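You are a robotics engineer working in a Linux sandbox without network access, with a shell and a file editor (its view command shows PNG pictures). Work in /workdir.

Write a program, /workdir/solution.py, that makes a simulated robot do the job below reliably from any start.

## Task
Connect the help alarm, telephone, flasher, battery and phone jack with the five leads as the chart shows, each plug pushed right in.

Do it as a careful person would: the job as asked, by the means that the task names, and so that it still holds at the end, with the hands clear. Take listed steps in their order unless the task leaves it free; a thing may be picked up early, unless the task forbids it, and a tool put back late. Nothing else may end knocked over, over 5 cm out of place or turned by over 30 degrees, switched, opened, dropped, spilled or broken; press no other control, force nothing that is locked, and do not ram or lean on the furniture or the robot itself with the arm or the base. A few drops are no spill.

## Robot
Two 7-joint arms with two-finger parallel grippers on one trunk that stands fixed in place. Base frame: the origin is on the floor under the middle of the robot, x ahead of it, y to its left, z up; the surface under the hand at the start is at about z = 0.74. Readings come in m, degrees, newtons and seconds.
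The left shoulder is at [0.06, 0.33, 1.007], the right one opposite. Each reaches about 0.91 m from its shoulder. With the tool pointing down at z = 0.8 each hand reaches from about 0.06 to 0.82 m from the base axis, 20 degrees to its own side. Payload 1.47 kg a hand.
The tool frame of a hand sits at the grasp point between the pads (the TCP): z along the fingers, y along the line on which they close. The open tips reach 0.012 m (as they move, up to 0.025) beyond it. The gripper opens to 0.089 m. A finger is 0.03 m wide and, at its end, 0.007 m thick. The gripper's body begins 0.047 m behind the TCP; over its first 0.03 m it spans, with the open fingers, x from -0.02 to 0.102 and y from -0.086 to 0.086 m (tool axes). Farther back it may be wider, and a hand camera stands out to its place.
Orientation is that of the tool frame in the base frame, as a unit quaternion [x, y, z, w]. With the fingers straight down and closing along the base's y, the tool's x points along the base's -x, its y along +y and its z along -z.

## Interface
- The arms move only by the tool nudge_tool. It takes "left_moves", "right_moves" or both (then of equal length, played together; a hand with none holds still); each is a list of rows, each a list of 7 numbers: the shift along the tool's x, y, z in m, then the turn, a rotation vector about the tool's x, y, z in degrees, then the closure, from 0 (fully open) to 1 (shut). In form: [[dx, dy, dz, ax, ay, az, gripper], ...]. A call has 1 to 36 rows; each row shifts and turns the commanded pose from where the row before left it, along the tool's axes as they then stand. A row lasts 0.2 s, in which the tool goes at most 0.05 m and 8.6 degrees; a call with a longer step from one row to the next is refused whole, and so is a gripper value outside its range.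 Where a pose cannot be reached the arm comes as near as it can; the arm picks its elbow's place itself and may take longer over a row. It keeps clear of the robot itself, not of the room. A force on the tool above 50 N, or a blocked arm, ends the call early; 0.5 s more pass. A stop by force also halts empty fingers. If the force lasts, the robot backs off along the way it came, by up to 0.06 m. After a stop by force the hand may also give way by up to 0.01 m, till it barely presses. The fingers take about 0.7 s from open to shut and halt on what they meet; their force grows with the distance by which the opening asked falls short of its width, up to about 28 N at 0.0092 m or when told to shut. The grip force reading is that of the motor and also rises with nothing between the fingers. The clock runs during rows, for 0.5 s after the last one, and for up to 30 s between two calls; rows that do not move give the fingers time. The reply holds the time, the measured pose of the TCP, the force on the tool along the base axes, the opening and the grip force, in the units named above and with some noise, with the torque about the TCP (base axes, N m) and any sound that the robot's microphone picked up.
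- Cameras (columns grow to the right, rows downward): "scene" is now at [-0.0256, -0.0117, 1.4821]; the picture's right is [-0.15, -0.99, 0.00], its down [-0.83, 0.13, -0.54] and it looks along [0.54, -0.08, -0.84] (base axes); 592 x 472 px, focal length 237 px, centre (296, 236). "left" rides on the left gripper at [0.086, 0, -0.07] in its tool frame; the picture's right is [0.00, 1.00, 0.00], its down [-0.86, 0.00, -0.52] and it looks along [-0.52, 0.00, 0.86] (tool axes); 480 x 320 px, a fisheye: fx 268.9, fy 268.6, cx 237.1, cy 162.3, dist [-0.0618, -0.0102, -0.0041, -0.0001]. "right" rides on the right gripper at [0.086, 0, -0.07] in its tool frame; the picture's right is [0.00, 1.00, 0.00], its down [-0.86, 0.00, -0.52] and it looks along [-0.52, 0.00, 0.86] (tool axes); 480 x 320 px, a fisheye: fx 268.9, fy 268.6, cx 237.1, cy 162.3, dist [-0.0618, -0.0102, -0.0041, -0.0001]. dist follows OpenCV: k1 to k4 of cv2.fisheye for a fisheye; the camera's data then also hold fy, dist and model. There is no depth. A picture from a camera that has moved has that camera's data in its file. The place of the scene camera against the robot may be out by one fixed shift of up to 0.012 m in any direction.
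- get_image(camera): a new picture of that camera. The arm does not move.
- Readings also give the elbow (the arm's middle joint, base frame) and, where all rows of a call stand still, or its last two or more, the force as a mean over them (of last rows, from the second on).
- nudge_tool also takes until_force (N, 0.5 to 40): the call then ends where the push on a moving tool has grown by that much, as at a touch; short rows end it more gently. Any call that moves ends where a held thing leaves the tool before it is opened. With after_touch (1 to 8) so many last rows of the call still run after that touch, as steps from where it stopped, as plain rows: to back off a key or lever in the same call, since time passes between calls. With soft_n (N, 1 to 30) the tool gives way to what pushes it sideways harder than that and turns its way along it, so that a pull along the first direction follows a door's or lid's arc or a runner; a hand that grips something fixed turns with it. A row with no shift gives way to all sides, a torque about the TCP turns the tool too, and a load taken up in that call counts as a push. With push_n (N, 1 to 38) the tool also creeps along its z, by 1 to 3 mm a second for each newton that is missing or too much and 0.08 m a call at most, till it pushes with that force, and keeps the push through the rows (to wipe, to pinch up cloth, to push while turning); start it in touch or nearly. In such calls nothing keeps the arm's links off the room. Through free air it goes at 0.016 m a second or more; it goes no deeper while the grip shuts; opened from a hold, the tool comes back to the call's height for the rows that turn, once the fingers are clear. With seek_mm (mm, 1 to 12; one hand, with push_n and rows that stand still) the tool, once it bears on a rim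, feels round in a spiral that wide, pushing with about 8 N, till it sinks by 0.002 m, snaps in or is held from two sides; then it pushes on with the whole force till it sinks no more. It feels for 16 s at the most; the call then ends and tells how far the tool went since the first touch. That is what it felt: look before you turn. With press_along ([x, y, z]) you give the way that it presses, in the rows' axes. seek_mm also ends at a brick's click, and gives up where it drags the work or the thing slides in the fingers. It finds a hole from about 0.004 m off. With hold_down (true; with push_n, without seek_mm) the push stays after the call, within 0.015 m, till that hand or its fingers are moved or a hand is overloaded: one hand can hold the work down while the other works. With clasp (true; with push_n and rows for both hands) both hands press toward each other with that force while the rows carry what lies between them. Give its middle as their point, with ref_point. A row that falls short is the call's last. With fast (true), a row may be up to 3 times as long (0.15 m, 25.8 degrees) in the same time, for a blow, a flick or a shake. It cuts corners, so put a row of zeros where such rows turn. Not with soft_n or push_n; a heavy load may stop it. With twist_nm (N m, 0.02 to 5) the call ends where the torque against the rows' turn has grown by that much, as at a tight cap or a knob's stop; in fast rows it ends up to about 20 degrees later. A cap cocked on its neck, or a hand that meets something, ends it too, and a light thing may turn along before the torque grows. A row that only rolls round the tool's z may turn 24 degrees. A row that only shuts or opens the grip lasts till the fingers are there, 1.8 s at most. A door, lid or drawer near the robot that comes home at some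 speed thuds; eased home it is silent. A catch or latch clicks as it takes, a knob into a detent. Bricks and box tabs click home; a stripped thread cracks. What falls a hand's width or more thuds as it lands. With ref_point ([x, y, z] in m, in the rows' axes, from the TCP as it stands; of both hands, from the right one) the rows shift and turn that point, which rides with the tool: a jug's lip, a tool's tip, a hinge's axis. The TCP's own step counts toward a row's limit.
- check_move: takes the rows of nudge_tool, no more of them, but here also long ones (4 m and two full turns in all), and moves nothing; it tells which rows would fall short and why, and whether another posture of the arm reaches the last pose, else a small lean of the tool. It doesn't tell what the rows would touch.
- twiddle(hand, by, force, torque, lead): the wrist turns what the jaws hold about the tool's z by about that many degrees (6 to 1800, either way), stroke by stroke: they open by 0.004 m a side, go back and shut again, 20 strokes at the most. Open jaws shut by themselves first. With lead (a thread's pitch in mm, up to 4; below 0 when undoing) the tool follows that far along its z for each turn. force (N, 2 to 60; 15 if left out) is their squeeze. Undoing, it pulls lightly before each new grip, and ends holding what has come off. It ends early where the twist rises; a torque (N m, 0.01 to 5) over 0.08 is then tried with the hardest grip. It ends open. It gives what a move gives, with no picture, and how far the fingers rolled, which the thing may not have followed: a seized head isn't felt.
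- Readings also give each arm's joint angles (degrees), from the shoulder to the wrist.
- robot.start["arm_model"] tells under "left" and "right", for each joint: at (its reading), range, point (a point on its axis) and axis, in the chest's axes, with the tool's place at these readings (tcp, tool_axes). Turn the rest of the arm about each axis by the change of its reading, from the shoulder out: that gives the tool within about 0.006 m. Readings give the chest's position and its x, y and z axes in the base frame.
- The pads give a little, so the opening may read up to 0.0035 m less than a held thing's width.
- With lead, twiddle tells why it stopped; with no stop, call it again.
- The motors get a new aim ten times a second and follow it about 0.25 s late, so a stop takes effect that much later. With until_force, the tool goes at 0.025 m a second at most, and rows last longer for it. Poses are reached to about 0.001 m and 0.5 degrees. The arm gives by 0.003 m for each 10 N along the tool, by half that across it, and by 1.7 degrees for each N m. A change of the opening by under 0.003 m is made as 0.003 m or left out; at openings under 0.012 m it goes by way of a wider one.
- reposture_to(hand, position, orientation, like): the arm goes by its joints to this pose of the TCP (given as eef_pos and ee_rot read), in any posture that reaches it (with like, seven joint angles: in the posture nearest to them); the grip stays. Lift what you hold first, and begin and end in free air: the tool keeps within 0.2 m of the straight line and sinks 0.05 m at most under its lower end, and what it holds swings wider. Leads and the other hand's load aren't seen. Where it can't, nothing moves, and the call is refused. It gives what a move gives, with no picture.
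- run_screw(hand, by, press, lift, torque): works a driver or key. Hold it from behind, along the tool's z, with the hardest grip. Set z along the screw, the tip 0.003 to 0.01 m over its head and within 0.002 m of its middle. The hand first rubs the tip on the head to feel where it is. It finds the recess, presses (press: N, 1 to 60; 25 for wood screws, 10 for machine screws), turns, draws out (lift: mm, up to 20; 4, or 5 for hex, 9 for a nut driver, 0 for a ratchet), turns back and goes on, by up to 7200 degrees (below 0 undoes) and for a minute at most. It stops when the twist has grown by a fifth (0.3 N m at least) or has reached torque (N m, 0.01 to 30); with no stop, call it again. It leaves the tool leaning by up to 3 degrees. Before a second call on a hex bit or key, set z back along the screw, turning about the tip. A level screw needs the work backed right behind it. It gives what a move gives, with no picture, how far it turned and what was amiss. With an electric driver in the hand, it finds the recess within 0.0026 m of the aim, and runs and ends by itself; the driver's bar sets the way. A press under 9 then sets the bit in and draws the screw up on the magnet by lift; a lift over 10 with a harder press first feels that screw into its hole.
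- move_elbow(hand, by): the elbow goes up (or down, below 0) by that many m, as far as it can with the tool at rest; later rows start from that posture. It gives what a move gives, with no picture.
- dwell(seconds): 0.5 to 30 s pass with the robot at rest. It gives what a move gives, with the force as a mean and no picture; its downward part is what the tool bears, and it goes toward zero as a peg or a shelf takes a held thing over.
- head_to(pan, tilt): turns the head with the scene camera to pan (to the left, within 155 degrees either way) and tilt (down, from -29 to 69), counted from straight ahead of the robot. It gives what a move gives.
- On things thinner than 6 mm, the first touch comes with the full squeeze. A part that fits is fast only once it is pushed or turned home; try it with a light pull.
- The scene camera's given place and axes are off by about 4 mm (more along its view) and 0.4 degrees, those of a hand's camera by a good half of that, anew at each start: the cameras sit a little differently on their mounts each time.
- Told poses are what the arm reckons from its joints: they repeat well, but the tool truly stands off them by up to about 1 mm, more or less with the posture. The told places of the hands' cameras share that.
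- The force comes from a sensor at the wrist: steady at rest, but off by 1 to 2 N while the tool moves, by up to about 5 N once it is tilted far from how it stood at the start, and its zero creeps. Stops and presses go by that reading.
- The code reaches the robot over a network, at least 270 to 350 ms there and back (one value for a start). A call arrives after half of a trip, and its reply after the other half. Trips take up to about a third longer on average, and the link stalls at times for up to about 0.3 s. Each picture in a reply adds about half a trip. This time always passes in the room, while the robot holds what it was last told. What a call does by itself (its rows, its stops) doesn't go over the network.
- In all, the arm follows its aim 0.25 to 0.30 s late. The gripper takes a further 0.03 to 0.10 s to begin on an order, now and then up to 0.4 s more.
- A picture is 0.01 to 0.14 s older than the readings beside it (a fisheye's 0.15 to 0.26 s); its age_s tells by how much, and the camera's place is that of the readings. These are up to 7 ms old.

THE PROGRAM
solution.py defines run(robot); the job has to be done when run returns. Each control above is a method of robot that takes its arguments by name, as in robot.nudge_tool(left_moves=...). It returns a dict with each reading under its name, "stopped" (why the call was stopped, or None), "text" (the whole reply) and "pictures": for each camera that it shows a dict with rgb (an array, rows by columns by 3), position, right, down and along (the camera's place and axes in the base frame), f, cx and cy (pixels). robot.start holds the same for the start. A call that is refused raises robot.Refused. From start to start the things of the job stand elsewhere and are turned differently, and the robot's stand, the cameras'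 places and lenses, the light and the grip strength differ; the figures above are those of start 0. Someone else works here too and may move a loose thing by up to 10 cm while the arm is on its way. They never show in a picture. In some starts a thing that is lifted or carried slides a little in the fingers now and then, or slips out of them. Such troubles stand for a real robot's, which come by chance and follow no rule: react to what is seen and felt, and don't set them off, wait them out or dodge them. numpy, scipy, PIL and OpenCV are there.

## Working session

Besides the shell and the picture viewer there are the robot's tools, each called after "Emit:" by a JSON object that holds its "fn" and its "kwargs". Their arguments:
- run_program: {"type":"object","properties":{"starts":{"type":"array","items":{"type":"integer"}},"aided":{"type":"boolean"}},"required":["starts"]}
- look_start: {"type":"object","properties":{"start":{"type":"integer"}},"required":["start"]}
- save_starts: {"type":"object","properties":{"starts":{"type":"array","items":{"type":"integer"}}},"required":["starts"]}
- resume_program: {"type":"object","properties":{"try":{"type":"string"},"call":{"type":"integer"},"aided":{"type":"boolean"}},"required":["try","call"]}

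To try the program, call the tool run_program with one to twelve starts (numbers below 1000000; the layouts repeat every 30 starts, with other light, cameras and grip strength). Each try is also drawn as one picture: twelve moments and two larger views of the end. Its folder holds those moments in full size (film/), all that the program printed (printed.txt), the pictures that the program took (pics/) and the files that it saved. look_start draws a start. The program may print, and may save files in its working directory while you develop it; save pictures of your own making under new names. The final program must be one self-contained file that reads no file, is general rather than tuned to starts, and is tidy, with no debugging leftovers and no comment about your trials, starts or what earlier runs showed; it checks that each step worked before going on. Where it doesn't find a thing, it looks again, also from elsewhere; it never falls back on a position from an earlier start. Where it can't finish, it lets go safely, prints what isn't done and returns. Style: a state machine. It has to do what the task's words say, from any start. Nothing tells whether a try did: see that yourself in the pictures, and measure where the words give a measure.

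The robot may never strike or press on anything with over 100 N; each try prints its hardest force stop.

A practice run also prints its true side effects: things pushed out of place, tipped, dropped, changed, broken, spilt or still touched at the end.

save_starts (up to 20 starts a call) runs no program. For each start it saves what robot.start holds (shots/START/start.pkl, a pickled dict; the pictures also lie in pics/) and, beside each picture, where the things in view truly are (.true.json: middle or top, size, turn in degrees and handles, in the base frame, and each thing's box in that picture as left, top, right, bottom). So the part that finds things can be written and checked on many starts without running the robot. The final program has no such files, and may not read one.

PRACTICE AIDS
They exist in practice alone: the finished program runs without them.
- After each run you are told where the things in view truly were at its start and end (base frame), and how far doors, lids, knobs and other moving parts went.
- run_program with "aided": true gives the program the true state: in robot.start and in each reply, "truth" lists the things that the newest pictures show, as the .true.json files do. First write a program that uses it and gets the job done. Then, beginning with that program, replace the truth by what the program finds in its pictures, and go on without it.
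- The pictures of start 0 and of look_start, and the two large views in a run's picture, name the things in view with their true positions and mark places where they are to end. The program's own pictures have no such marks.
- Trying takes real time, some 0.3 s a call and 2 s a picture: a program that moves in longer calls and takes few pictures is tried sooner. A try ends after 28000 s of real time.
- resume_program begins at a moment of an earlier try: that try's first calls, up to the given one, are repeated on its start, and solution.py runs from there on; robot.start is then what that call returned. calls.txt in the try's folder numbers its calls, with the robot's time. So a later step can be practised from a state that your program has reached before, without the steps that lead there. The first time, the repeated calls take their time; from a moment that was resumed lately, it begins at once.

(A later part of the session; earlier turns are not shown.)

```bash
cd /workdir; cat src/a_head.py src/e_job.py
```

```text
"""Wire up the help station: five leads, ten plugs, each pushed right into its socket.

All poses are in the robot's base frame, in metres; angles are in degrees. A flat pose is
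(x, y, yaw), where yaw is the way in which a plug points or is pushed into a device's face.
"""
from collections import Counter, defaultdict, namedtuple
from contextlib import suppress
from copy import copy
from dataclasses import dataclass
from enum import Enum, auto
from functools import lru_cache
from itertools import islice, product

import cv2
import numpy as np
from scipy.spatial.transform import Rotation

# --------------------------------------------------------------------------- the things

TABLE = 0.740
PLUG_AXIS = 0.0065      # height of a lying plug's axis over the table
SOCKET_AXIS = 0.036     # height of every socket over the table
BODY = 0.026            # length of a plug's body
BOOT = 0.023            # from a plug's middle back to where its cord begins
CORD = 0.41             # length of a lead's cord

Kind = namedtuple("Kind", "width nose hole keyed")
FLAT = Kind(width=0.015, nose=0.0125, hole=(0.013, 0.009), keyed=True)
PIN = Kind(width=0.013, nose=0.014, hole=(0.004, 0.004), keyed=False)
BARREL = Kind(width=0.013, nose=0.010, hole=(0.006, 0.006), keyed=False)

FIXED = np.inf

# Friction is the push (N) that a device takes before it slides.
# Lettering is given by its width, foot and head; a mark on a device's top by its shade, its
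# stretch forward and to the left of the face's middle, and its height. Holds are bare places
# on the top (forward, left), away from all controls, where a hand may hold the device down.
Socket = namedtuple("Socket", "side kind label")
Device = namedtuple("Device", "shade width depth height peak foot friction title labels mark sockets holds",
                    defaults=[()])
DEVICES = {
    "help alarm": Device(
        "pale", 0.216, 0.13, 0.081, 0.089, 0.005, 6.0, (0.081, 0.068, 0.0765), (0.0505, 0.059),
        ("red", (0.046, 0.084), (-0.060, -0.024), 0.089),
        {"LINE": Socket(0.078, FLAT, 0.025), "PHONE": Socket(0.026, FLAT, 0.038),
         "BELL": Socket(-0.026, PIN, 0.029), "POWER": Socket(-0.078, BARREL, 0.038)},
        [(0.102, -0.084), (0.098, 0.004), (0.095, 0.045), (0.095, 0.084)]),
    "battery": Device(
        "charcoal", 0.114, 0.16, 0.087, 0.087, 0.006, 19.0, (0.057, 0.0725, 0.082), (0.051, 0.059),
        ("pale", (0.060, 0.098), (-0.034, 0.034), 0.087),
        {"12 V": Socket(0.028, BARREL, 0.022), "5 V": Socket(-0.028, BARREL, 0.016)},
        [(0.105, -0.020), (0.105, 0.020), (0.055, 0.046)]),
    "flasher": Device(
        "pale", 0.116, 0.09, 0.080, 0.145, 0.002, FIXED, (0.054, 0.066, 0.0745), (0.049, 0.057),
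        ("orange", (0.030, 0.060), (-0.015, 0.015), 0.112),
        {"BELL": Socket(0.028, PIN, 0.029), "POWER": Socket(-0.028, BARREL, 0.038)}),
    "telephone": Device(
        "pale", 0.146, 0.15, 0.081, 0.109, 0.0055, 7.5, (0.074, 0.0665, 0.075), (0.0505, 0.059),
        ("keys", (0.045, 0.105), (-0.050, 0.006), 0.085),
        {"LINE": Socket(0.0, FLAT, 0.025)},
        [(0.139, -0.025), (0.014, -0.040), (0.014, -0.052)]),
    "phone jack": Device(
        "pale", 0.057, 0.05, 0.080, 0.080, 0.0025, FIXED, (0.049, 0.068, 0.0735), (0.049, 0.0575),
        ("wood", (0.062, 0.075), (-0.020, 0.020), 0.080),
        {"LINE": Socket(0.0, FLAT, 0.025)}),
}

# The chart: the two sockets (its ends) that each lead joins.
CHART = {
    "grey": (("phone jack", "LINE"), ("help alarm", "LINE")),
    "blue": (("help alarm", "PHONE"), ("telephone", "LINE")),
    "yellow": (("help alarm", "BELL"), ("flasher", "BELL")),
    "red": (("battery", "12 V"), ("help alarm", "POWER")),
    "black": (("battery", "5 V"), ("flasher", "POWER")),
}

# Shades are told by brightness, warmth and greenness against the table's wood (log ratios).
# Each rule names one of these, a value that is not yet the shade and one that plainly is.
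BRIGHT, WARM, GREEN = range(3)
SHADES = {
    "red": [(GREEN, -0.17, -0.42), (WARM, -0.60, -0.30)],
    "yellow": [(GREEN, 0.13, 0.37)],
    "blue": [(WARM, -0.75, -1.20)],
    "grey": [(WARM, -0.25, -0.55), (WARM, -1.25, -0.95), (BRIGHT, -0.15, 0.20)],
    "black": [(WARM, -0.15, -0.45), (WARM, -1.20, -0.90), (BRIGHT, 0.00, -0.30)],
    "orange": [(WARM, 0.25, 0.55), (GREEN, -0.25, -0.10), (GREEN, 0.35, 0.20)],
    "pale": [(WARM, -0.12, -0.28), (BRIGHT, -0.45, -0.10)],
    "charcoal": [(BRIGHT, -0.45, -0.80)],
    "sooty": [(BRIGHT, -0.15, -0.60), (WARM, -1.00, -0.70), (GREEN, -0.30, -0.15)],
}
# Warmth and greenness of each lead's plugs, for telling how much of a pixel a plug covers.
TINTS = {"red": (0.50, -0.54), "yellow": (0.64, 0.42), "blue": (-1.55, -0.12),
         "grey": (-0.66, -0.07), "black": (-0.56, -0.08)}
# Seen from close behind, a plug's tint seems to lie so far ahead of its body.
SEEMS_AHEAD = {"red": 0.0, "yellow": -0.0018, "blue": -0.0007, "grey": -0.0008, "black": 0.003}

UP = np.array([0.0, 0.0, 1.0])


def kind_of(colour):
    device, label = CHART[colour][0]
    return DEVICES[device].sockets[label].kind


def socket_of(end):
    return DEVICES[end[0]].sockets[end[1]]


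def far_end(colour, end):
    return CHART[colour][1 - CHART[colour].index(end)]


def ahead(yaw):
    return np.array([np.cos(np.radians(yaw)), np.sin(np.radians(yaw)), 0.0])


def leftward(yaw):
    return ahead(yaw + 90)


def wrap(angle):
    return (angle + 180) % 360 - 180


def place(poses, points):
    """Base coordinates of points (forward, left, height over the table) of things at flat poses."""
    poses, points = np.asarray(poses, float)[..., None, :], np.atleast_2d(points)
    cos, sin = np.cos(np.radians(poses[..., 2])), np.sin(np.radians(poses[..., 2]))
    x = poses[..., 0] + cos * points[:, 0] - sin * points[:, 1]
    y = poses[..., 1] + sin * points[:, 0] + cos * points[:, 1]
    return np.stack([x, y, np.broadcast_to(TABLE + points[:, 2], x.shape)], -1)


def spot(pose, forward=0.0, left=0.0, height=0.0):
    return place(pose, (forward, left, height))[0]


def around(pose, moves):
    """The flat poses that are so far forward, to the left and turned from one."""
    return np.column_stack([place(pose, moves)[:, :2], pose[2] + moves[:, 2]])


def local(pose, points):
    """Forward and left coordinates of points as seen from a flat pose."""
    offset = np.asarray(points)[..., :2] - np.asarray(pose)[:2]
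    return offset @ np.array([ahead(pose[2])[:2], leftward(pose[2])[:2]]).T


def lattice(*axes):
    return np.stack(np.meshgrid(*axes, indexing="ij"), -1).reshape(-1, len(axes)).astype(float)


def span(low, high, step):
    return np.linspace(low, high, max(2, int(round(abs(high - low) / step)) + 1))


def ramp(values, low, high):
    return np.clip((values - low) / (high - low), 0, 1)



# --------------------------------------------------------------------------- the job

PLAIN_FACE = 2.9        # scores from which a face, a plug, its outline and a socket's hole count as found
PLAIN_PLUG = 0.62
PLAIN_OUTLINE = 0.72
PLAIN_HOLE = 0.45
EMPTY = 0.0012          # opening under which the fingers hold nothing
GUARD = 4.0             # N at which a move near the things is stopped
HOLD_FORCE = 23.0       # N with which a device is held down
TRIES = 20              # setbacks and detours after which a plug is given up

# Where the hands look from: forward and to the side of the row's middle, and the height.
VIEWPOINTS = [(-0.17, 0.19, 0.26), (-0.22, 0.29, 0.26), (-0.12, 0.13, 0.24), (-0.27, 0.16, 0.28)]
# Where the nose is tried (left, up) after it has met the socket's rim so many times.
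SEARCH = np.array([(0, 0), (0, 1.5), (0, -1.5), (1.5, 0), (-1.5, 0)]) / 1000
# How wide a flat plug is to the fingers when it is tipped by so many degrees.
ON_EDGE = (0.0162, 0.0185, 0.0195, 0.0205), (8, 22, 37, 40)


class State(Enum):
    SURVEY = auto()     # find the devices and the loose plugs, and check the seated ones
    CHOOSE = auto()     # the next plug, its hand and its way
    HOVER = auto()      # look at the plug from close by
    DETOUR = auto()     # it is hemmed in; plan to draw it out first
    LAND = auto()       # bring the open fingers down round it
    PICK = auto()
    ROLL = auto()       # a flat plug stands on edge; take it with the hand tipped
    CARRY = auto()
    LAY = auto()        # put the plug down at a better place
    ALIGN = auto()      # sight the socket through the fingers
    HOLD = auto()       # the other hand holds the device down
    PUSH = auto()       # one short step into the socket
    BACK_OFF = auto()   # the nose has missed the hole
    REGRIP = auto()     # the plug is stuck part of the way in
    SEAT = auto()       # it has snapped in; push it against its stop
    RELEASE = auto()
    RECOVER = auto()    # after a setback: put down what is held and clear the hands
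    FINISH = auto()


@dataclass
class Task:
    """One plug's move: into the socket at one end of its lead, or first to a resting place."""
    colour: str
    end: tuple
    plug: np.ndarray
    seat: np.ndarray
    rest: np.ndarray
    hold: np.ndarray                # the pose that the grip refers to; on a bent cord it is not the plug's
    grip: Grip
    arm: Arm
    joints: np.ndarray              # the posture in which the arm sets out
    swings: list                    # the poses on the way at which it goes over to other postures, with these
    cost: float
    landing: Grip = None            # how the fingers come down
    held: bool = False
    raised: float = 0.0             # how much higher than planned the hand took the plug
    mouth: Pose = None              # the hand's pose with the nose at the socket's mouth
    zero: np.ndarray = None         # the force reading before the nose touches
    touch: float = np.inf           # how deep the nose was when it was first felt
    peak: float = 0.0               # the hardest push before the snap
    misses: int = 0
    regrips: int = 0
    helped: bool = False

    @property
    def kind(self):
        return kind_of(self.colour)

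    @property
    def device(self):
        return DEVICES[self.end[0]]

    @property
    def loose(self):
        return Loose(self.colour, self.end, self.plug, self.seat)


class Job:
    def __init__(self, robot):
        self.rig = Rig(robot)
        self.row = np.array([0.63, 0.0, 0.0])       # the middle of the devices' fronts; straight ahead at first
        self.faces, self.plugs, self.views = {}, {}, []
        self.seen_at = defaultdict(list)            # for each lead, where its plugs have plainly been seen lying
        self.missed_at = defaultdict(list)          # and where a closer look showed none
        self.pushed = set()                         # the sockets into which a plug has been pushed
        self.home = set()                           # those in which it is still seen
        self.doubtful = set()                       # those in which it was not heard to snap in
        self.tipped = {}                            # the angles by which their plugs are taken to stand on edge
        self.tries = Counter()                      # for each socket, and for each hand and grip used for it
        self.failures = Counter()                   # for each socket, since its plug was last put down
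        self.fillers = self.rig.arms                # the arms that may fill the socket in question
        self.begun = None                           # the socket for whose sake the last move was made
        self.task = self.helper = None

    def run(self):
        state = State.SURVEY
        while state is not None:
            try:
                state = getattr(self, state.name.lower())()
            except Setback as setback:
                print(f"{state.name}: {setback}")
                self.count_try()
                hopeless = state is State.RECOVER or self.tries[None] >= TRIES / 3
                state = None if state is State.FINISH else State.FINISH if hopeless else State.RECOVER
        self.report()

    def count_try(self):
        task = self.task
        used = {task.arm, task.grip, task.landing} if task else ()
        self.tries.update([task and task.end] + [(task.end, means) for means in used])
        self.failures[task and task.end] += 1

    def open_ends(self, colour):
        return [end for end in CHART[colour] if end not in self.home]

    def ends_to_do(self, colour):
        return [end for end in self.open_ends(colour) if self.tries[end] < TRIES]

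    def taken(self, name):
        return [label for device, label in self.home if device == name]

    def hanging(self, colour):
        """The other leads whose cords hang from sockets."""
        return [other for other in CHART if other != colour and len(self.open_ends(other)) < 2]

    def seat_at(self, end):
        face = self.faces[end[0]]
        return np.array([*spot(face, -BODY / 2, socket_of(end).side)[:2], face[2]])

    # ---- SURVEY

    def survey(self):
        self.task, self.views, lost = None, [], list(DEVICES)
        for effort, viewpoint in enumerate(VIEWPOINTS):
            fronts, overhead = self.look_round(*viewpoint)
            self.views += fronts + overhead
            for name in DEVICES:
                if name in lost and self.locate_device(name, fronts):
                    lost.remove(name)
                for view in fronts if name not in lost else []:
                    view.hide(device_box(name, self.faces[name]))
            if not lost:
                self.row = self.rig.left.chain.row = self.rig.right.chain.row = row_of(self.faces)
                self.locate_plugs(PLAIN_PLUG - 0.04 * effort ** 2)
                seen = [len(self.plugs[c]) == len(self.open_ends(c)) for c in CHART if self.ends_to_do(c)]
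                if all(seen) or (any(seen) and effort):
                    break
        if lost:
            raise Setback(f"the {lost[0]} was not found")
        self.tries[None] = 0
        return State.CHOOSE

    def look_round(self, forward, side, height):
        """Both hands look at the devices' fronts and then straight down at the table."""
        poses = {}
        for arm in self.rig.in_turn():
            own = [tool_pose(spot(self.row, forward, arm.side * side, height), self.row[2], pitch) for pitch in (20, 0)]
            arm.rise()
            arm.aim_fingers(FULL_OPENING)
            if not (arm.can_follow(own) and np.linalg.norm(arm.pose.position - own[0].position) < 0.05):
                joints, cost = arm.chain.plan(own)
                if np.isinf(cost):
                    continue
                arm.enter(own[0], joints)
            poses[arm] = own
        views = [], []
        for turn in range(2 if poses else 0):
            self.rig.play({arm: arm.rows([own[turn]]) + [arm.still()] * 3 for arm, own in poses.items()})
            views[turn].extend(arm.look(calibrate=not self.home and turn == 0) for arm in poses)
        return views

    def locate_device(self, name, views):
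        """Fit a device where it last stood, or else search for it; says whether its place is known."""
< truncated lines 336-674 >
...ingers(0)
        note("grip", arm.opening, task.raised)
        if arm.opening < EMPTY:
            raise self.missing("in the fingers")
        if task.kind.keyed and task.rest is None and ON_EDGE[0][0] < arm.opening < ON_EDGE[0][-1]:
            return State.ROLL
        self.check_grip()
        task.held = True
        if task.rest is None and not centred:
            raise Setback(f"the {task.colour} plug does not lie right in the fingers")
        return State.CARRY

    def centre_fingers(self):
        """Follow the plug with the open fingers; says whether its body is seen to lie right between them."""
        task, arm = self.task, self.task.arm
        for most in (0.040, 0.008, 0.0):
            view = arm.look()
            views = view, view.without(self.hanging(task.colour))
            fits = [(*sight_plug(view, task.colour, task.hold), view) for view in views]
            plug, score, view = max(fits, key=lambda fit: fit[1])
            forward, left = local(task.hold, plug)
            note("centre", 1000 * local(task.hold, plug), plug[2] - task.hold[2], score, colour_share(view, task.colour, plug))
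            if colour_share(view, task.colour, plug) < 0.4:
                raise self.missing("between the fingers")
            error = max(abs(forward - 0.0005), abs(left) / 2) - (0.003 if score >= PLAIN_OUTLINE else 0.008)
            if not 0 < error < most:
                return error <= 0
            aside = shifted(arm.pose, left * leftward(task.hold[2]))
            arm.go(aside, shifted(aside, forward * ahead(task.hold[2])), step=0.004, until_force=GUARD + 1)
            task.hold[:2] = plug[:2]

    def check_grip(self):
        task, opening = self.task, self.task.arm.opening
        least = task.kind.width - 0.0012 if task.grip in FIRM_GRIPS else EMPTY
        most = 0.0055 if task.grip in CORD_GRIPS else task.kind.width + (0.0012 if task.rest is None else 0.0055)
        if not least < opening < most:
            task.held &= opening > EMPTY
            raise Setback(f"the fingers do not hold the {task.colour} plug alone ({opening:.4f} m)")

    def roll(self):
        """Tip the hand like the plug, grip and come upright; a wrong width means that it is tipped the other way."""
        task, arm = self.task, self.task.arm
        angle = self.tipped[task.end] = np.copysign(np.interp(arm.opening, *ON_EDGE), self.tipped.get(task.end, 1))
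        tipped, upright = edge_grasp(task.hold, task.grip, angle)
        way = [upright, shifted(tipped, 0.003 * UP)]
        note("roll", angle, arm.can_follow(way))
        if arm.can_follow(way):
            arm.set_fingers(0.022)
            arm.go(*way, until_force=GUARD + 2)
            arm.move(tipped, step=0.001, until_force=GUARD)
            arm.set_fingers(0)
            note("rolled", arm.opening)
            task.held, task.raised = abs(arm.opening - task.kind.width) < 0.0012, EDGE_RAISE * abs(angle)
            if not task.held:
                self.tipped[task.end] = -angle
                arm.set_fingers(0.022)
            arm.go(*way[::-1], until_force=GUARD + 2)
        if not task.held:
            raise Setback(f"the {task.colour} plug stands on edge")
        return State.CARRY

    def carry(self):
        """Draw the plug back from under any cord that lies on its nose, then take it to its goal."""
        task, arm = self.task, self.task.arm
        lifted, back = shifted(arm.pose, 0.005 * UP), np.clip(0.022 - task.landing.along, 0.022, 0.040)
        arm.move(lifted, shifted(lifted, -back * ahead(task.hold[2])), until_force=GUARD)
        for pose, joints in task.swings:
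            arm.go(*self.way_to(pose), until_force=GUARD)
            arm.swing_elbow(joints)
            note("! swing", np.degrees(arm.joints - joints).round())
        route = self.way_to(shifted(self.goal_pose(task.end, task.rest, task.grip), task.raised * UP))
        arm.go(*(route if task.rest is None else route[:-1]), until_force=GUARD)
        self.check_grip()
        return State.ALIGN if task.rest is None else State.LAY

    def way_to(self, goal):
        task = self.task
        route = carry_route(task.arm.pose, goal, self.faces, nose_reach(task.colour, task.grip))
        if route is None:
            raise Setback("there is no way past the devices")
        return route

    def lay(self):
        self.count_try()
        self.put_down()
        return State.SURVEY

    def put_down(self):
        task, arm = self.task, self.task.arm
        down = at_height(arm.pose, grasp_pose(task.hold, task.grip).position[2] + task.raised + 0.001)
        if not arm.move(shifted(down, 0.012 * UP), until_force=GUARD)["stopped"]:
            arm.move(down, step=0.0025, until_force=GUARD - 1)
        self.let_go(0.044)
        self.failures[task.end] = 0

    def let_go(self, opening, back=0.0):
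        """Open the fingers, draw back and rise; a cord that clings to them is given slack until it drops off."""
        arm = self.task.arm
        arm.set_fingers(max(opening, arm.opening))
        self.task.held = False
        if back:
            arm.nudge(-back * self.socket_axes()[0])
        self.lift_helper()
        for _ in range(6):
            if arm.rise(until_force=GUARD):
                break
            note("! clinging")
            slack = shifted(arm.pose, 0.03 * ahead(self.row[2]))
            if arm.pose.position[2] > TABLE + 0.08:
                arm.set_fingers(0.014)
            if clear_of_devices([slack], self.faces, 0.04):
                arm.move(slack, until_force=GUARD)

    # ---- ALIGN, HOLD, PUSH, BACK_OFF, REGRIP, SEAT, RELEASE

    def sighting_pose(self, gap=STAND_OFF):
        task = self.task
        left, up = SEARCH[task.misses]
        return shifted(self.goal_pose(task.end, None, task.grip, gap),
                       left * leftward(self.faces[task.end[0]][2]) + (up + task.raised + 0.0004) * UP)

    def align(self):
        task, arm, name = self.task, self.task.arm, self.task.end[0]
        for _ in range(4):
            face, score = sight_socket(arm.look(), name, task.end[1], self.faces[name], self.taken(name))
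            note("align", face - self.faces[name], score)
            if score < PLAIN_HOLE:
                raise Setback(f"{task.end[1]} of the {name} is no longer where it was seen")
            self.faces[name] = face
            if np.linalg.norm(self.sighting_pose().position - arm.pose.position) < 0.004:
                break
            arm.go(self.sighting_pose(), until_force=GUARD)
        self.check_grip()
        if task.device.holds and not task.helped:
            return State.HOLD
        task.mouth, task.zero, task.touch, task.peak = self.sighting_pose(task.kind.nose), arm.force, np.inf, 0.0
        arm.go(self.sighting_pose(task.kind.nose + 0.003), step=0.006)
        self.rig.snapped = False
        return State.PUSH

    def hold(self):
        task, helper = self.task, self.rig.other(self.task.arm)
        task.helped = True
        plugging = task.arm.chain.swept(task.arm.joints, [task.arm.pose, self.sighting_pose(0)])
        ways = ((route, joints) for route, joints in self.ways_to_hold(helper, task.end)
                if arms_pass(plugging, helper.chain.swept(joints, route)))
        for route, joints in islice(ways, 6):
            with suppress(Setback):
                if self.press_down(helper, route, joints):
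                    return State.ALIGN
            note("! hold failed")
            self.lift_helper()
        print(f"HOLD: the {helper.name} hand found no hold on the {task.end[0]}")
        return State.ALIGN

    def press_down(self, helper, route, joints):
        """Press straight down on a device and a little towards the plug; says whether the finger tips bear it."""
        helper.enter(route[0], joints)
        self.helper = helper
        helper.aim_fingers(0)
        helper.go(route[1], shifted(route[2], 0.005 * UP), step=0.02)
        zero, zero_torque, wanted = helper.force, helper.torque, HOLD_FORCE * UP + 4 * self.socket_axes()[0]
        helper.press(-0.008 * UP, step=0.0014)
        for _ in range(6):
            missing = wanted - (helper.force - zero)
            note("hold", helper.force - zero, 1000 * (helper.pose.position - route[2].position), 1000 * helper.strain)
            if np.linalg.norm(missing) < 4 or np.linalg.norm(helper.pose.position - route[2].position) > 0.012:
                break
            if not helper.press(-0.8 * helper.give(missing), step=0.005):
                break
        about_tips = helper.torque - zero_torque - np.cross(helper.pose.axes @ TIP_EDGE, helper.force - zero)
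        note("held", 1000 * local(self.faces[self.task.end[0]], route[2].position + route[2].axes @ TIP_EDGE), about_tips)
        return (helper.force - zero)[2] > 0.7 * HOLD_FORCE and np.linalg.norm(about_tips) < 0.4

    def lift_helper(self):
        if self.helper:
            helper, self.helper = self.helper, None
            helper.relax()
            over, lean = shifted(helper.pose, 0.05 * UP), helper.pose.axes[:, 2] * (1, 1, 0)
            helper.move(over, at_height(shifted(over, -0.14 * lean / np.linalg.norm(lean)), ENTRY), step=0.02)

    def socket_axes(self):
        yaw = self.faces[self.task.end[0]][2]
        return np.array([ahead(yaw), leftward(yaw), UP])

    def load(self):
        """How hard the plug is pushed in, is pushed to the left by its socket, and bears down."""
        return self.socket_axes() @ (self.task.arm.force - self.task.zero) * (-1, 1, 1)

    def offset(self):
        """How far the nose is past the socket's mouth, to the left of it and over it."""
        return self.socket_axes() @ (self.task.arm.pose.position - self.task.mouth.position)

    def step_in(self):
        """Push a little further and give way sideways; bear down on a device that is not held and might slide."""
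        task, (push, side, down), offset = self.task, self.load(), self.offset()
        note("push", *(1000 * offset), push, side, down, self.rig.snapped)
        if offset[0] < 0 and push < 1:
            return task.arm.press(((0.002, 0, 0) - offset) @ self.socket_axes(), step=0.002)
        wanted = push + (11 if offset[0] > task.kind.nose + 0.003 else 6) - task.device.friction
        most = 0 if self.helper or offset[0] < 0.002 or push < 2.5 else 16 if task.kind.keyed else 5
        step = (0.002 if offset[0] < 0.003 or push > 30 else 0.003, 0.0002 * side,
                np.clip(0.00035 * (down - np.clip(wanted, 0, most)), -0.0025, 0.0015))
        return task.arm.press(step @ self.socket_axes())

    def push(self):
        task, (push, _, down), (depth, _, height) = self.task, self.load(), self.offset()
        if self.rig.snapped:
            return State.SEAT
        task.peak = max(task.peak, push)
        task.touch = min(task.touch, depth if push > 1.5 else np.inf)
        on_rim = push > 13 and depth < task.touch + 0.0012
        if on_rim or (depth > 0.010 and task.peak < 1.5):
            return State.BACK_OFF
        if height < -0.003:
            return State.REGRIP if down > 3 else State.BACK_OFF
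        hardest = 32 + 3 * task.regrips if task.regrips or depth < 0.006 else 21 if task.kind.keyed else 26
        if (push < hardest and depth < task.kind.nose + 0.008 and self.step_in()) or self.rig.snapped:
            return State.PUSH
        return State.REGRIP if depth > 0.006 else State.BACK_OFF

    def back_off(self):
        task, (depth, _, _) = self.task, self.offset()
        note("push", *(1000 * self.offset()), *self.load(), False)
        task.arm.relax()
        task.arm.nudge(-(STAND_OFF - task.kind.nose + depth) * self.socket_axes()[0], step=0.006)
        if depth > 0.005 or task.misses + 1 == len(SEARCH):
            raise Setback(f"the {task.colour} plug did not find its socket")
        if task.peak < 1.5 and self.helper:     # the arms are in each other's way
            self.lift_helper()
        else:
            task.misses += 1
        return State.ALIGN

    def regrip(self):
        """Let the plug set itself straight in the socket, and take it anew."""
        task, arm, inward = self.task, self.task.arm, self.socket_axes()[0]
        note("push", *(1000 * self.offset()), *self.load(), False)
        arm.relax()
        task.regrips += 1
        if task.regrips == 3:
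            return State.RELEASE
        arm.set_fingers(arm.opening + 0.008)
        task.held = False
        back = np.clip(self.offset()[0] - (task.kind.nose - 0.003), 0.001, 0.007)
        arm.move(at_height(shifted(arm.pose, -back * inward), task.mouth.position[2] - 0.002))
        task.mouth, task.zero, task.touch = shifted(arm.pose, -(task.kind.nose - 0.003) * inward), arm.force, 0.0
        arm.set_fingers(0)
        self.check_grip()
        task.held = True
        return State.PUSH

    def seat(self):
        start = depth = self.offset()[0]
        while self.step_in() and depth + 0.0007 < self.offset()[0] < start + 0.0035:
            depth = self.offset()[0]
            if self.load()[0] > self.task.peak + 4:
                break
        note("push", *(1000 * self.offset()), *self.load(), True)
        self.task.arm.relax()
        return State.RELEASE

    def release(self):
        task = self.task
        self.pushed.add(task.end)
        self.home.add(task.end)
        self.doubtful = self.doubtful - {task.end} if self.rig.snapped else self.doubtful | {task.end}
        self.let_go(0.026, back=0.003)
        print(f"the {task.colour} plug is in {task.end[1]} of the {task.end[0]}")
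        return State.SURVEY

    # ---- RECOVER, FINISH

    def recover(self):
        task = self.task
        self.lift_helper()
        if not task:
            for arm in self.rig.in_turn():
                arm.retire()
        elif task.held:
            self.carry_back()
            self.put_down()
        elif task.arm.pose.position[2] < TABLE + 0.08:
            self.let_go(min(0.031, task.arm.opening + 0.014))
        return State.SURVEY

    def carry_back(self):
        """Take the held plug over a bare place, or else over where it lay."""
        task = self.task
        for rest in [*self.resting_places(task.loose)[:60], task.hold]:
            with suppress(Setback):
                route = self.way_to(grasp_pose(rest, task.grip))
                if task.arm.can_follow(route):
                    task.arm.move(*route[:-1], until_force=GUARD + 1)
                    return

    def finish(self):
        for arm in self.rig.arms:
            arm.rise()

    def report(self):
        for colour, ends in CHART.items():
            for end in ends:
                if end not in self.home:
                    print(f"not done: the {colour} lead is not in {end[1]} of the {end[0]}")
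                elif end in self.doubtful:
                    print(f"in doubt: the {colour} plug did not snap into {end[1]} of the {end[0]}")


def run(robot):
    Job(robot).run()
```

```bash
cd /workdir; python3 nt.py 31 164 270 362 | cut -c1-260
```

```text
  275 order [[black bat 1.10] [red hel 2.10] [grey pho 2.33] [blue hel 2.60] [blue tel 3.44]]
HOVER call 275 t 649 real 1658 black [battery 5 V] right [  0.4818  -0.3362 -33.    ] None [7 0.0000 0.0010 0.0310] -0.54 0 [ -33.  -18.   33.  133.    7.   56. -152.]
  279 hover [ 0.0013 -0.0001  1.1   ]
  279 landings [0 0 0 0 0 0 0 0 0 0 0 0 11]
LAND call 279 t 660 real 1675
  281 land [0 -0.0070 0.0010 0.0310] 0.0009
  283 centre [-4.3718 -0.4456] 5.00 0.81 0.96
  285 centre [-0.2  1. ] 0.0000 0.81 0.99
  286 grip 0.0127 0.0009
  289 align [ 0.0024 -0.0008  0.    ] 1.15
HOLD call 289 t 686 real 1759
  292 hold [-1.99  1.46  4.56] [-0.0003  0.2041  0.7883] [-0.2  0.1 -4.2]
  293 hold [ 4.54 -5.19 13.04] [-2.1003  2.1041  0.3883] [ -4.3525   2.904  -17.1029]
  294 hold [ 3.28 -4.3  18.19] [-2.3003  2.2041  0.2883] [ -5.7194   3.2554 -22.1819]
  295 hold [ 4.58 -4.74 19.86] [-2.4003  2.3041  0.2883] [ -6.5142   2.986  -24.5738]
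  296 hold [ 3.08 -2.6  21.31] [-2.4003  2.2041  0.2883] [ -6.5713   2.329  -25.5329]
  296 held [105. -20.] [-0.025   0.0719 -0.0317]
  297 align [0.0002 0.     0.    ] 1.07
    push -2.8:0,0,-0 | -0.2:7,-1,4 | 0.9:7,-0,3 | 1.0:9,-1,3 | 1.1:13,-1,3 | 1.3:16,-1,3 | 1.4:21,-2,5 | 1.8:22,-1,3 | 1.9:25,-1,3 | 2.1:29,-1,3 | 2.3:32,-1,3
BACK_OFF call 309 t 721 real 1873
    push 4.5:34,-1,2
  312 align [ 0.0008 -0.0004  0.    ] 1.31
    push -3.7:-0,-0,-0 | 0.3:3,-0,0 | 1.3:6,-1,2 | 1.7:9,-1,2 | 2.0:12,-0,2 | 2.2:16,-1,3 | 2.3:19,-1,3 | 2.4:21,-1,4 | 2.6:23,-1,2 | 2.7:28,-1,4 | 3.0:30,-1,2
BACK_OFF call 324 t 744 real 1962
    push 3.1:34,-2,4
  327 align [-0.0004 -0.0001  0.    ] 1.18
    push -2.9:-0,-0,-0 | -0.2:4,-1,2 | -0.0:7,-1,2 | 0.1:11,-1,4
BACK_OFF call 332 t 758 real 2015
    push 0.3:13,-1,2
  335 align [0.0001 0.0002 0.    ] 1.33
    push -3.0:0,0,-0 | 1.2:3,-2,2 | 1.6:6,-2,3 | 2.2:8,-2,2 | 2.3:12,-1,4
BACK_OFF call 341 t 772 real 2074
    push 2.4:15,-2,4
  344 align [0. 0. 0.] 1.32
    push -3.3:-0,-0,-0 | 0.8:3,0,3 | 1.5:5,0,3 | 2.1:7,0,3 | 2.3:10,-1,2 | 2.4:14,-1,4 | 2.6:16,-1,3 | 3.0:19,-1,2 | 3.1:22,-1,2 | 3.9:27,-1,4 | 4.1:31,-2,4
BACK_OFF call 356 t 795 real 2157
    push 4.3:34,-2,4
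  358 PRINT BACK_OFF: the black plug did not find its socket
RECOVER call 358 t 799 real 2176
```

```bash
cd /workdir; sed -n 175,520p src/e_job.py
```

```text
    def locate_device(self, name, views):
        """Fit a device where it last stood, or else search for it; says whether its place is known."""
        def best(finds):
            return max(finds, key=lambda find: find[1], default=(None, 0))

        taken, known = self.taken(name), name in self.faces
        face, score = best(rated_face(view, name, self.faces[name], taken) for view in views if known)
        note("face", name, face, score)
        if score < PLAIN_FACE and known and DEVICES[name].friction == FIXED:
            return True
        if score < PLAIN_FACE:
            found = best(find_face(view, name, taken) for view in views)
            note("face", name, *found)
            if found[1] >= PLAIN_FACE:
                face, score = found
            elif score < 0.85 * PLAIN_FACE:
                return False
        self.faces[name] = face
        return True

    def mask(self, view):
        """A view with the devices and the plugs in them left out."""
        view = copy(view)
        view.seen = view.seen.copy()
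        for name, face in self.faces.items():
            view.hide(device_box(name, face, 0.002))
        for end in self.home:
            view.hide(box(self.seat_at(end), [-BOOT, BODY / 2], [-0.009, 0.009], [0.028, 0.044]))
        return view

    def locate_plugs(self, least_score):
        self.home = {end for end in self.pushed if filled(self.views, self.faces[end[0]], socket_of(end)) > 0.3}
        note("gone" if self.home != self.pushed else "face", self.pushed - self.home)
        views, finds = list(map(self.mask, self.views)), []
        for colour in filter(self.open_ends, CHART):
            own = [find for view in views for find in spot_plugs(view, colour, self.hanging(colour))]
            own += [(pose, 0.65 * occupied(views, pose) ** 2) for pose in self.seen_at[colour][::-1]]
            finds += [(pose, self.belief(colour, pose, score), colour) for pose, score in own]
            self.seen_at[colour] += [pose for pose, score in apart(own) if score > 0.8]
        finds = [find for find in apart(finds) if find[1] >= least_score]
        note("plugs", finds)
        for colour, ends in CHART.items():
            seats = [self.seat_at(end) for end in ends if end in self.home]
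            poses = seats + [pose for pose, _, own in finds if own == colour]
            in_reach = [pose for pose in poses if np.linalg.norm(pose[:2] - poses[0][:2]) < CORD + BOOT]
            self.plugs[colour] = in_reach[len(seats):2]

    def belief(self, colour, pose, score):
        """A find's score in the light of earlier looks at the same place."""
        seen, missed = (sum(alike(pose, other) for other in poses[colour]) for poses in (self.seen_at, self.missed_at))
        return score + 0.6 * score * (1 - score) * bool(seen) - 0.2 * missed

    # ---- CHOOSE, DETOUR

    def choose(self):
        lying = self.in_order()
        for loose in lying:
            self.task = self.plan_clearing(loose, [other for other in lying if other is not loose]) \
                or self.plan_plugging(loose)
            if self.task:
                self.begun = loose.end
                return State.HOVER
            print(f"CHOOSE: no way is seen for the {loose.colour} plug")
        self.task = next(filter(None, (self.plan_shifting(loose, self.firm_holds(loose)) for loose in lying)), None)
        if self.task:
            return State.HOVER
        to_do = [end for colour in CHART for end in self.ends_to_do(colour)]
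        self.tries.update(2 * to_do)
        self.missed_at.clear()
        return State.SURVEY if to_do else State.FINISH

    def detour(self):
        loose, holds = self.task.loose, self.light_holds(self.task.loose)
        task = self.plan_relay(loose, holds, self.resting_places(loose)) or self.plan_shifting(loose, holds)
        if not task:
            raise Setback(f"the {loose.colour} plug cannot be drawn out")
        self.task = task
        return State.HOVER

    def plan_plugging(self, loose):
        """A move that takes a plug to its socket, or else to a place from which that can be done."""
        firm = self.firm_holds(loose)
        on_the_spot = lattice(*loose.plug[:2], loose.seat[2] + np.array([-40, -28, -16]))
        on_the_spot = on_the_spot[np.abs(self.spring_back(loose, on_the_spot)) < 20]
        for arms in self.arms_for(loose.end):
            self.fillers = arms
            task = self.plan_move(loose, None, firm) or self.plan_relay(loose, firm, on_the_spot) \
                or self.plan_relay(loose, firm + self.light_holds(loose), self.resting_places(loose))
            if task:
                return task
        return None

    def plan_shifting(self, loose, holds):
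        """Any move that lays a plug elsewhere, where a way may then be found for it."""
        rests, holds = self.resting_places(loose)[self.tries[loose.end]::7], self.usable(holds)
        return next(filter(None, (self.plan_move(loose, rest, holds) for rest in rests)), None)

    def plan_clearing(self, loose, others):
        """A move that first takes away a plug which this one, once seated, would shut in."""
        mate, self.fillers = self.mate_of(loose), self.rig.arms
        for other in others:
            if shadow(loose.seat, other.plug) > 0.5 and self.tries[other.end] < 2:
                moved = [other._replace(plug=rest) for rest in self.resting_places(other)]
                rests = [one.plug for one, harm in zip(moved, hindrance(loose, mate, moved, self.row)) if harm < 0.9]
                note("clearing", loose.end, other.end, len(moved), len(rests))
                return self.plan_relay(other, self.firm_holds(other), rests)
        return None

    def loose_plugs(self, colour):
        """A lead's left plug belongs in its left socket, so that the cord gets no loop."""
        def leftness(pose):
            return local(self.row, pose)[1]

        plugs = sorted(self.plugs[colour], key=leftness)
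        first = leftness(plugs[0]) if len(plugs) == 1 else -1.0
        ends = sorted(self.open_ends(colour), key=lambda end: abs(leftness(self.seat_at(end)) - first))
        return [Loose(colour, end, plug, self.seat_at(end)) for plug, end in zip(plugs, ends)]

    def mate_of(self, loose):
        """The pose of the plug at the other end of a lead."""
        far = far_end(loose.colour, loose.end)
        return next((other.plug for other in self.loose_plugs(loose.colour) if other.end == far), self.seat_at(far))

    def side_of(self, loose):
        """1 for the plug that belongs at the left end of its lead, -1 for the other."""
        return np.sign(local(self.seat_at(far_end(loose.colour, loose.end)), loose.seat)[1])

    def spring_back(self, loose, rests):
        """Roughly how far its bent cord turns a plug away from its mate when it is let go at each resting place."""
        offset, side = rests - self.mate_of(loose), self.side_of(loose)
        splay = 310 * (np.linalg.norm(offset[..., :2], axis=-1) - 0.115)
        return side * np.maximum(0, splay - 0.6 * side * wrap(offset[..., 2]))

    def in_order(self):
        """The loose plugs, first the one that hinders the others least; troublesome ones wait."""
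        lying = [loose for colour in CHART for loose in self.loose_plugs(colour) if self.tries[loose.end] < TRIES]
        far_seats = [self.seat_at(far_end(loose.colour, loose.end)) for loose in lying]
        costs = [harm + 0.1 * np.linalg.norm(loose.plug[:2] - loose.seat[:2]) + 3 * (self.tries[loose.end] // 6)
                 + len(self.open_ends(loose.colour)) - len(self.plugs[loose.colour]) - (loose.end == self.begun)
                 for loose, harm in zip(lying, hindrances(lying, far_seats, self.row))]
        note("order", [(lying[k].colour, lying[k].end[0][:3], costs[k]) for k in np.argsort(costs)])
        return [lying[k] for k in np.argsort(costs)]

    def firm_holds(self, loose):
        return [(loose.plug, grip) for grip in sorted(FIRM_GRIPS, key=lambda grip: self.tries[loose.end, grip] // 3)]

    def light_holds(self, loose):
        """The holds on a plug's boot and cord, from the nearest of the views that show most of them."""
        views = sorted(self.views, key=lambda view: np.linalg.norm(view.position - spot(loose.plug)))
        return max((light_holds(view, loose.colour, loose.plug) for view in views), key=len)

    def usable(self, holds):
        """The holds that a hand can get at; those on the cord count only if there is no other."""
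        holds = [hold for hold in holds if self.is_clear(*hold)
                 and any(np.isfinite(arm.chain.plan([grasp_pose(*hold)])[1]) for arm in self.rig.arms)]
        return [hold for hold in holds if hold[1] not in CORD_GRIPS] or holds

    def ways_to_hold(self, helper, end):
        """The routes, each with its first posture, by which a hand can hold down the device of a socket."""
        for route in press_routes(self.faces[end[0]], DEVICES[end[0]], socket_of(end), helper.side):
            joints, cost = helper.chain.plan(route)
            if np.isfinite(cost):
                yield route, joints

    def arms_for(self, end):
        """The arms that may fill a socket: first the one that leaves the other a way to hold the device."""
        helped = [arm for arm in self.rig.arms if any(self.ways_to_hold(self.rig.other(arm), end))]
        return [helped, self.rig.arms] if len(helped) == 1 and self.tries[end] < 8 else [self.rig.arms]

    def is_clear(self, hold, grip):
        """Whether the hand comes down clear of the devices and of the plugs that stick out of them."""
        fingers = spot(hold, BODY / 2 - SET_BACK + grip.along - FINGER_HALF)
        return clear_of_devices([grasp_pose(hold, grip)], self.faces, margin=0.003) and all(
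            (np.abs(local(self.seat_at(end), fingers) + (0.012, 0)) > (0.042, 0.034)).any() for end in self.home)

    def goal_pose(self, end, rest, grip, gap=STAND_OFF):
        return socket_pose(self.faces[end[0]], socket_of(end), grip, gap) if rest is None else grasp_pose(rest, grip)

    def whole_route(self, loose, rest, hold, grip):
        """The hand's way down to a plug, on to its goal and up again, if it keeps off the devices."""
        if not self.is_clear(hold, grip):
            return None
        start = grasp_pose(hold, grip)
        way = carry_route(start, self.goal_pose(loose.end, rest, grip), self.faces, nose_reach(loose.colour, grip))
        end = self.goal_pose(loose.end, rest, grip, -0.01)
        tipping = edge_grasp(hold, grip, self.tipped[loose.end]) if rest is None and loose.end in self.tipped else ()
        return way and [start, *tipping, *way, end, at_height(end, OVER - 0.03)]

    def plan_move(self, loose, rest, holds):
        """The easiest way to take a plug to its socket or to a resting place, if there is one."""
        arms = self.fillers if rest is None else self.rig.arms
        for count, hold in product((1, 3), holds):
            route = (count == 1 or hold[1] in FIRM_GRIPS) and self.whole_route(loose, rest, *hold)
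            if route:
                side = local(self.row, (route[0].position + route[-1].position) / 2)[1]
                legs, tasks = in_legs([at_height(route[0], ENTRY), *route], count), []
                for arm in arms:
                    joints, *later, cost = arm.chain.plan(*legs)
                    swings = [(leg[0], posture) for leg, posture in zip(legs[1:], later)]
                    cost += self.tries[loose.end, arm] // 3 - 4 * arm.side * side
                    if np.isfinite(cost):
                        tasks.append(Task(*loose, rest, *hold, arm, joints, swings, cost))
                if tasks:
                    return min(tasks, key=lambda task: task.cost)
        return None

    def resting_places(self, loose):
        """Places within a lead's reach: first bare ones near the plug and its socket, not across its mate."""
        moves = lattice(span(-0.18, -0.06, 0.015), span(-0.22, 0.22, 0.02), [-28, -14, 0, 28])
        rests, mate = around(loose.seat, moves), self.mate_of(loose)
        bare = bareness(self.views, rests)
        across = self.side_of(loose) * (local(self.row, rests)[:, 1] - local(self.row, mate)[1]) < 0.03
        cost = np.linalg.norm(rests[:, :2] - loose.plug[:2], axis=1) + 1.3 * np.hypot(moves[:, 0], moves[:, 1]) \
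            + 0.002 * (np.abs(moves[:, 2]) + np.abs(self.spring_back(loose, rests))) \
            + 8 * np.maximum(0.99 - bare, 0) + 0.3 * across
        usable = (bare > 0.85) & (np.abs(local(self.row, rests)) < (0.21, 0.42)).all(1) \
            & (np.linalg.norm(rests[:, :2] - mate[:2], axis=1) < 0.27)
        return rests[usable][np.argsort(cost[usable])]

    def plan_relay(self, loose, holds, rests):
        """A move to a bare place from which the plug can be taken to its socket in one go."""
        def leads_on(plug, grips):
            return self.plan_move(loose, None, [(plug, grip) for grip in grips])

        holds = self.usable(holds)
        rests = rests[self.tries[loose.end]:] if holds else []
        for springiness, rest in product((1, 0.5, 0), [*rests[:30], *rests[30::5]]):
            turn = springiness * self.spring_back(loose, rest)
            if leads_on(rest + (0, 0, turn), FIRM_GRIPS[:1] if springiness == 1 else FIRM_GRIPS) \
                    and all(leads_on(rest + (0, 0, turn + error), FIRM_GRIPS) for error in (-8, 8)):
                task = self.plan_move(loose, rest, holds)
                if task:
                    return task
        return None

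    # ---- HOVER, LAND, PICK, ROLL, CARRY, LAY

    def make_room(self, arm, points):
        """Take the other hand aside if it is near any of the points."""
        other = self.rig.other(arm)
        needed = max(other.side * local(self.row, point)[1] for point in points) + 0.25
        if other.side * local(self.row, other.pose.position)[1] < needed - 0.01:
            for side, forward in lattice(np.minimum(needed, HAND_OUT[other.side]), [-0.17, -0.12, -0.22, -0.05]):
                pose = tool_pose(spot(self.row, forward, other.side * side, 0.28), self.row[2], 0)
                joints, cost = other.chain.plan([pose])
                if np.isfinite(cost):
                    other.enter(pose, joints)
                    return

    def hover(self):
        task, arm = self.task, self.task.arm
        grasp = grasp_pose(task.hold, task.grip)
        self.make_room(arm, [grasp.position, self.goal_pose(task.end, task.rest, task.grip).position])
        arm.enter(at_height(grasp, ENTRY), task.joints)
        arm.aim_fingers(LOOK_OPENING)
        arm.go(at_height(grasp, OVER - 0.02))
        for _ in range(3):
            arm.go(shifted(grasp_pose(task.hold, task.grip), LOOK_RISE * UP), until_force=GUARD)
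            view = self.mask(arm.look())
            change = self.find_again(view) - task.plug
            task.plug, task.hold = task.plug + change, task.hold + change
            note("hover", change)
            if np.linalg.norm(change[:2]) < 0.008 and abs(wrap(change[2])) < 10:
                break
        self.views.append(view)
        view.hide(box(task.plug, [BODY / 2, 0.030], [-0.008, 0.008], [0.001, 0.012]))
        if task.grip in FIRM_GRIPS:
            hemmed_in = self.failures[task.end] % 4 >= 2 or not self.choose_landing(view)
            return State.DETOUR if hemmed_in else State.LAND
        self.choose_light_hold(view)
        return State.LAND

    def find_again(self, view):
        """The plug's pose in a close view, if it still lies where it was seen."""
        task, hanging = self.task, self.hanging(self.task.colour)
        for pose, score in spot_plugs(view, task.colour, hanging):
            if score >= PLAIN_PLUG - 0.1 and alike(pose, task.plug):
                return pose
        uncovered = view.without(hanging)
        pose = fit_outline(uncovered, task.colour, task.plug)
        shares = [colour_share(one, task.colour, pose) for one in (view, uncovered)]
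        note("hover share", *shares)
        if shares[0] < 0.1 or max(shares) < 0.5 or on_table(view, pose) < 0.3:
            raise self.missing("where it was seen")
        return pose

    def missing(self, where):
        """The setback of not finding a plug in its place, which is trusted less from now on."""
        self.missed_at[self.task.colour].append(self.task.plug)
        return Setback(f"the {self.task.colour} plug is not {where}")

    def choose_landing(self, view):
        """Settle on the barest place for the fingers to come down; says whether there is one."""
        task = self.task
        caught = clutter(view, task.colour, task.hold, NOTCH)
        mess = {grip: clutter(view, task.colour, task.hold, grip) + caught * (grip.along < -0.02)
                for grip in landings(task.grip)}
        note("landings", [int(area) for area in mess.values()])
        for grip in sorted(mess, key=lambda grip: mess[grip] + max(500 * grip.along, -1200 * grip.along)
                           + 8 * self.tries[task.end, grip]):
            if mess[grip] < 20 + 1.5 * self.tries[task.end] ** 2 and self.is_clear(task.hold, grip) \
                    and task.arm.can_follow([grasp_pose(task.hold, grip)]):
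                task.landing = grip
                return True
        return False

    def choose_light_hold(self, view):
        """Settle on the part of the plug or its cord that is least hemmed in."""
        task = self.task
        holds = sorted(light_holds(view, task.colour, task.plug), key=lambda hold: clutter(view, task.colour, *hold)
                       + 500 * abs(hold[1].along) + 40 * self.tries[task.end, hold[1]])
        note("holds", [(hold[1].along, int(clutter(view, task.colour, *hold))) for hold in holds])
        for hold, grip in holds:
            route = self.whole_route(task.loose, task.rest, hold, grip)
            if route and task.arm.can_follow(route):
                task.hold, task.grip, task.landing = hold, grip, grip
                return
        raise Setback(f"the {task.colour} plug is out of reach")

    def land(self):
        task, arm = self.task, self.task.arm
        down = grasp_pose(task.hold, task.landing)
        arm.aim_fingers(task.landing.opening)
        arm.go(shifted(down, LOOK_RISE * UP), shifted(down, 0.015 * UP), step=0.005, until_force=GUARD + 1)
        arm.move(down, step=0.0025, until_force=GUARD)
        raised = arm.pose.position[2] - down.position[2]
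        note("land", tuple(task.landing), raised)
        if raised > 0.002:
            raise Setback(f"something lies beside the {task.colour} plug")
        if task.landing.opening < task.grip.opening:
            arm.set_fingers(task.grip.opening)
        if task.landing != task.grip:
            way = [grasp_pose(task.hold, grip) for grip in (task.landing._replace(along=0.0), task.grip)]
            arm.go(*(shifted(pose, (raised + 0.0003) * UP) for pose in way), step=0.004, until_force=GUARD + 1)
        return State.PICK

    def pick(self):
        task, arm = self.task, self.task.arm
        centred = task.grip in FIRM_GRIPS and self.centre_fingers()
        task.raised = arm.pose.position[2] - grasp_pose(task.hold, task.grip).position[2]
        arm.set_fingers(0)
        note("grip", arm.opening, task.raised)
        if arm.opening < EMPTY:
            raise self.missing("in the fingers")
        if task.kind.keyed and task.rest is None and ON_EDGE[0][0] < arm.opening < ON_EDGE[0][-1]:
            return State.ROLL
```

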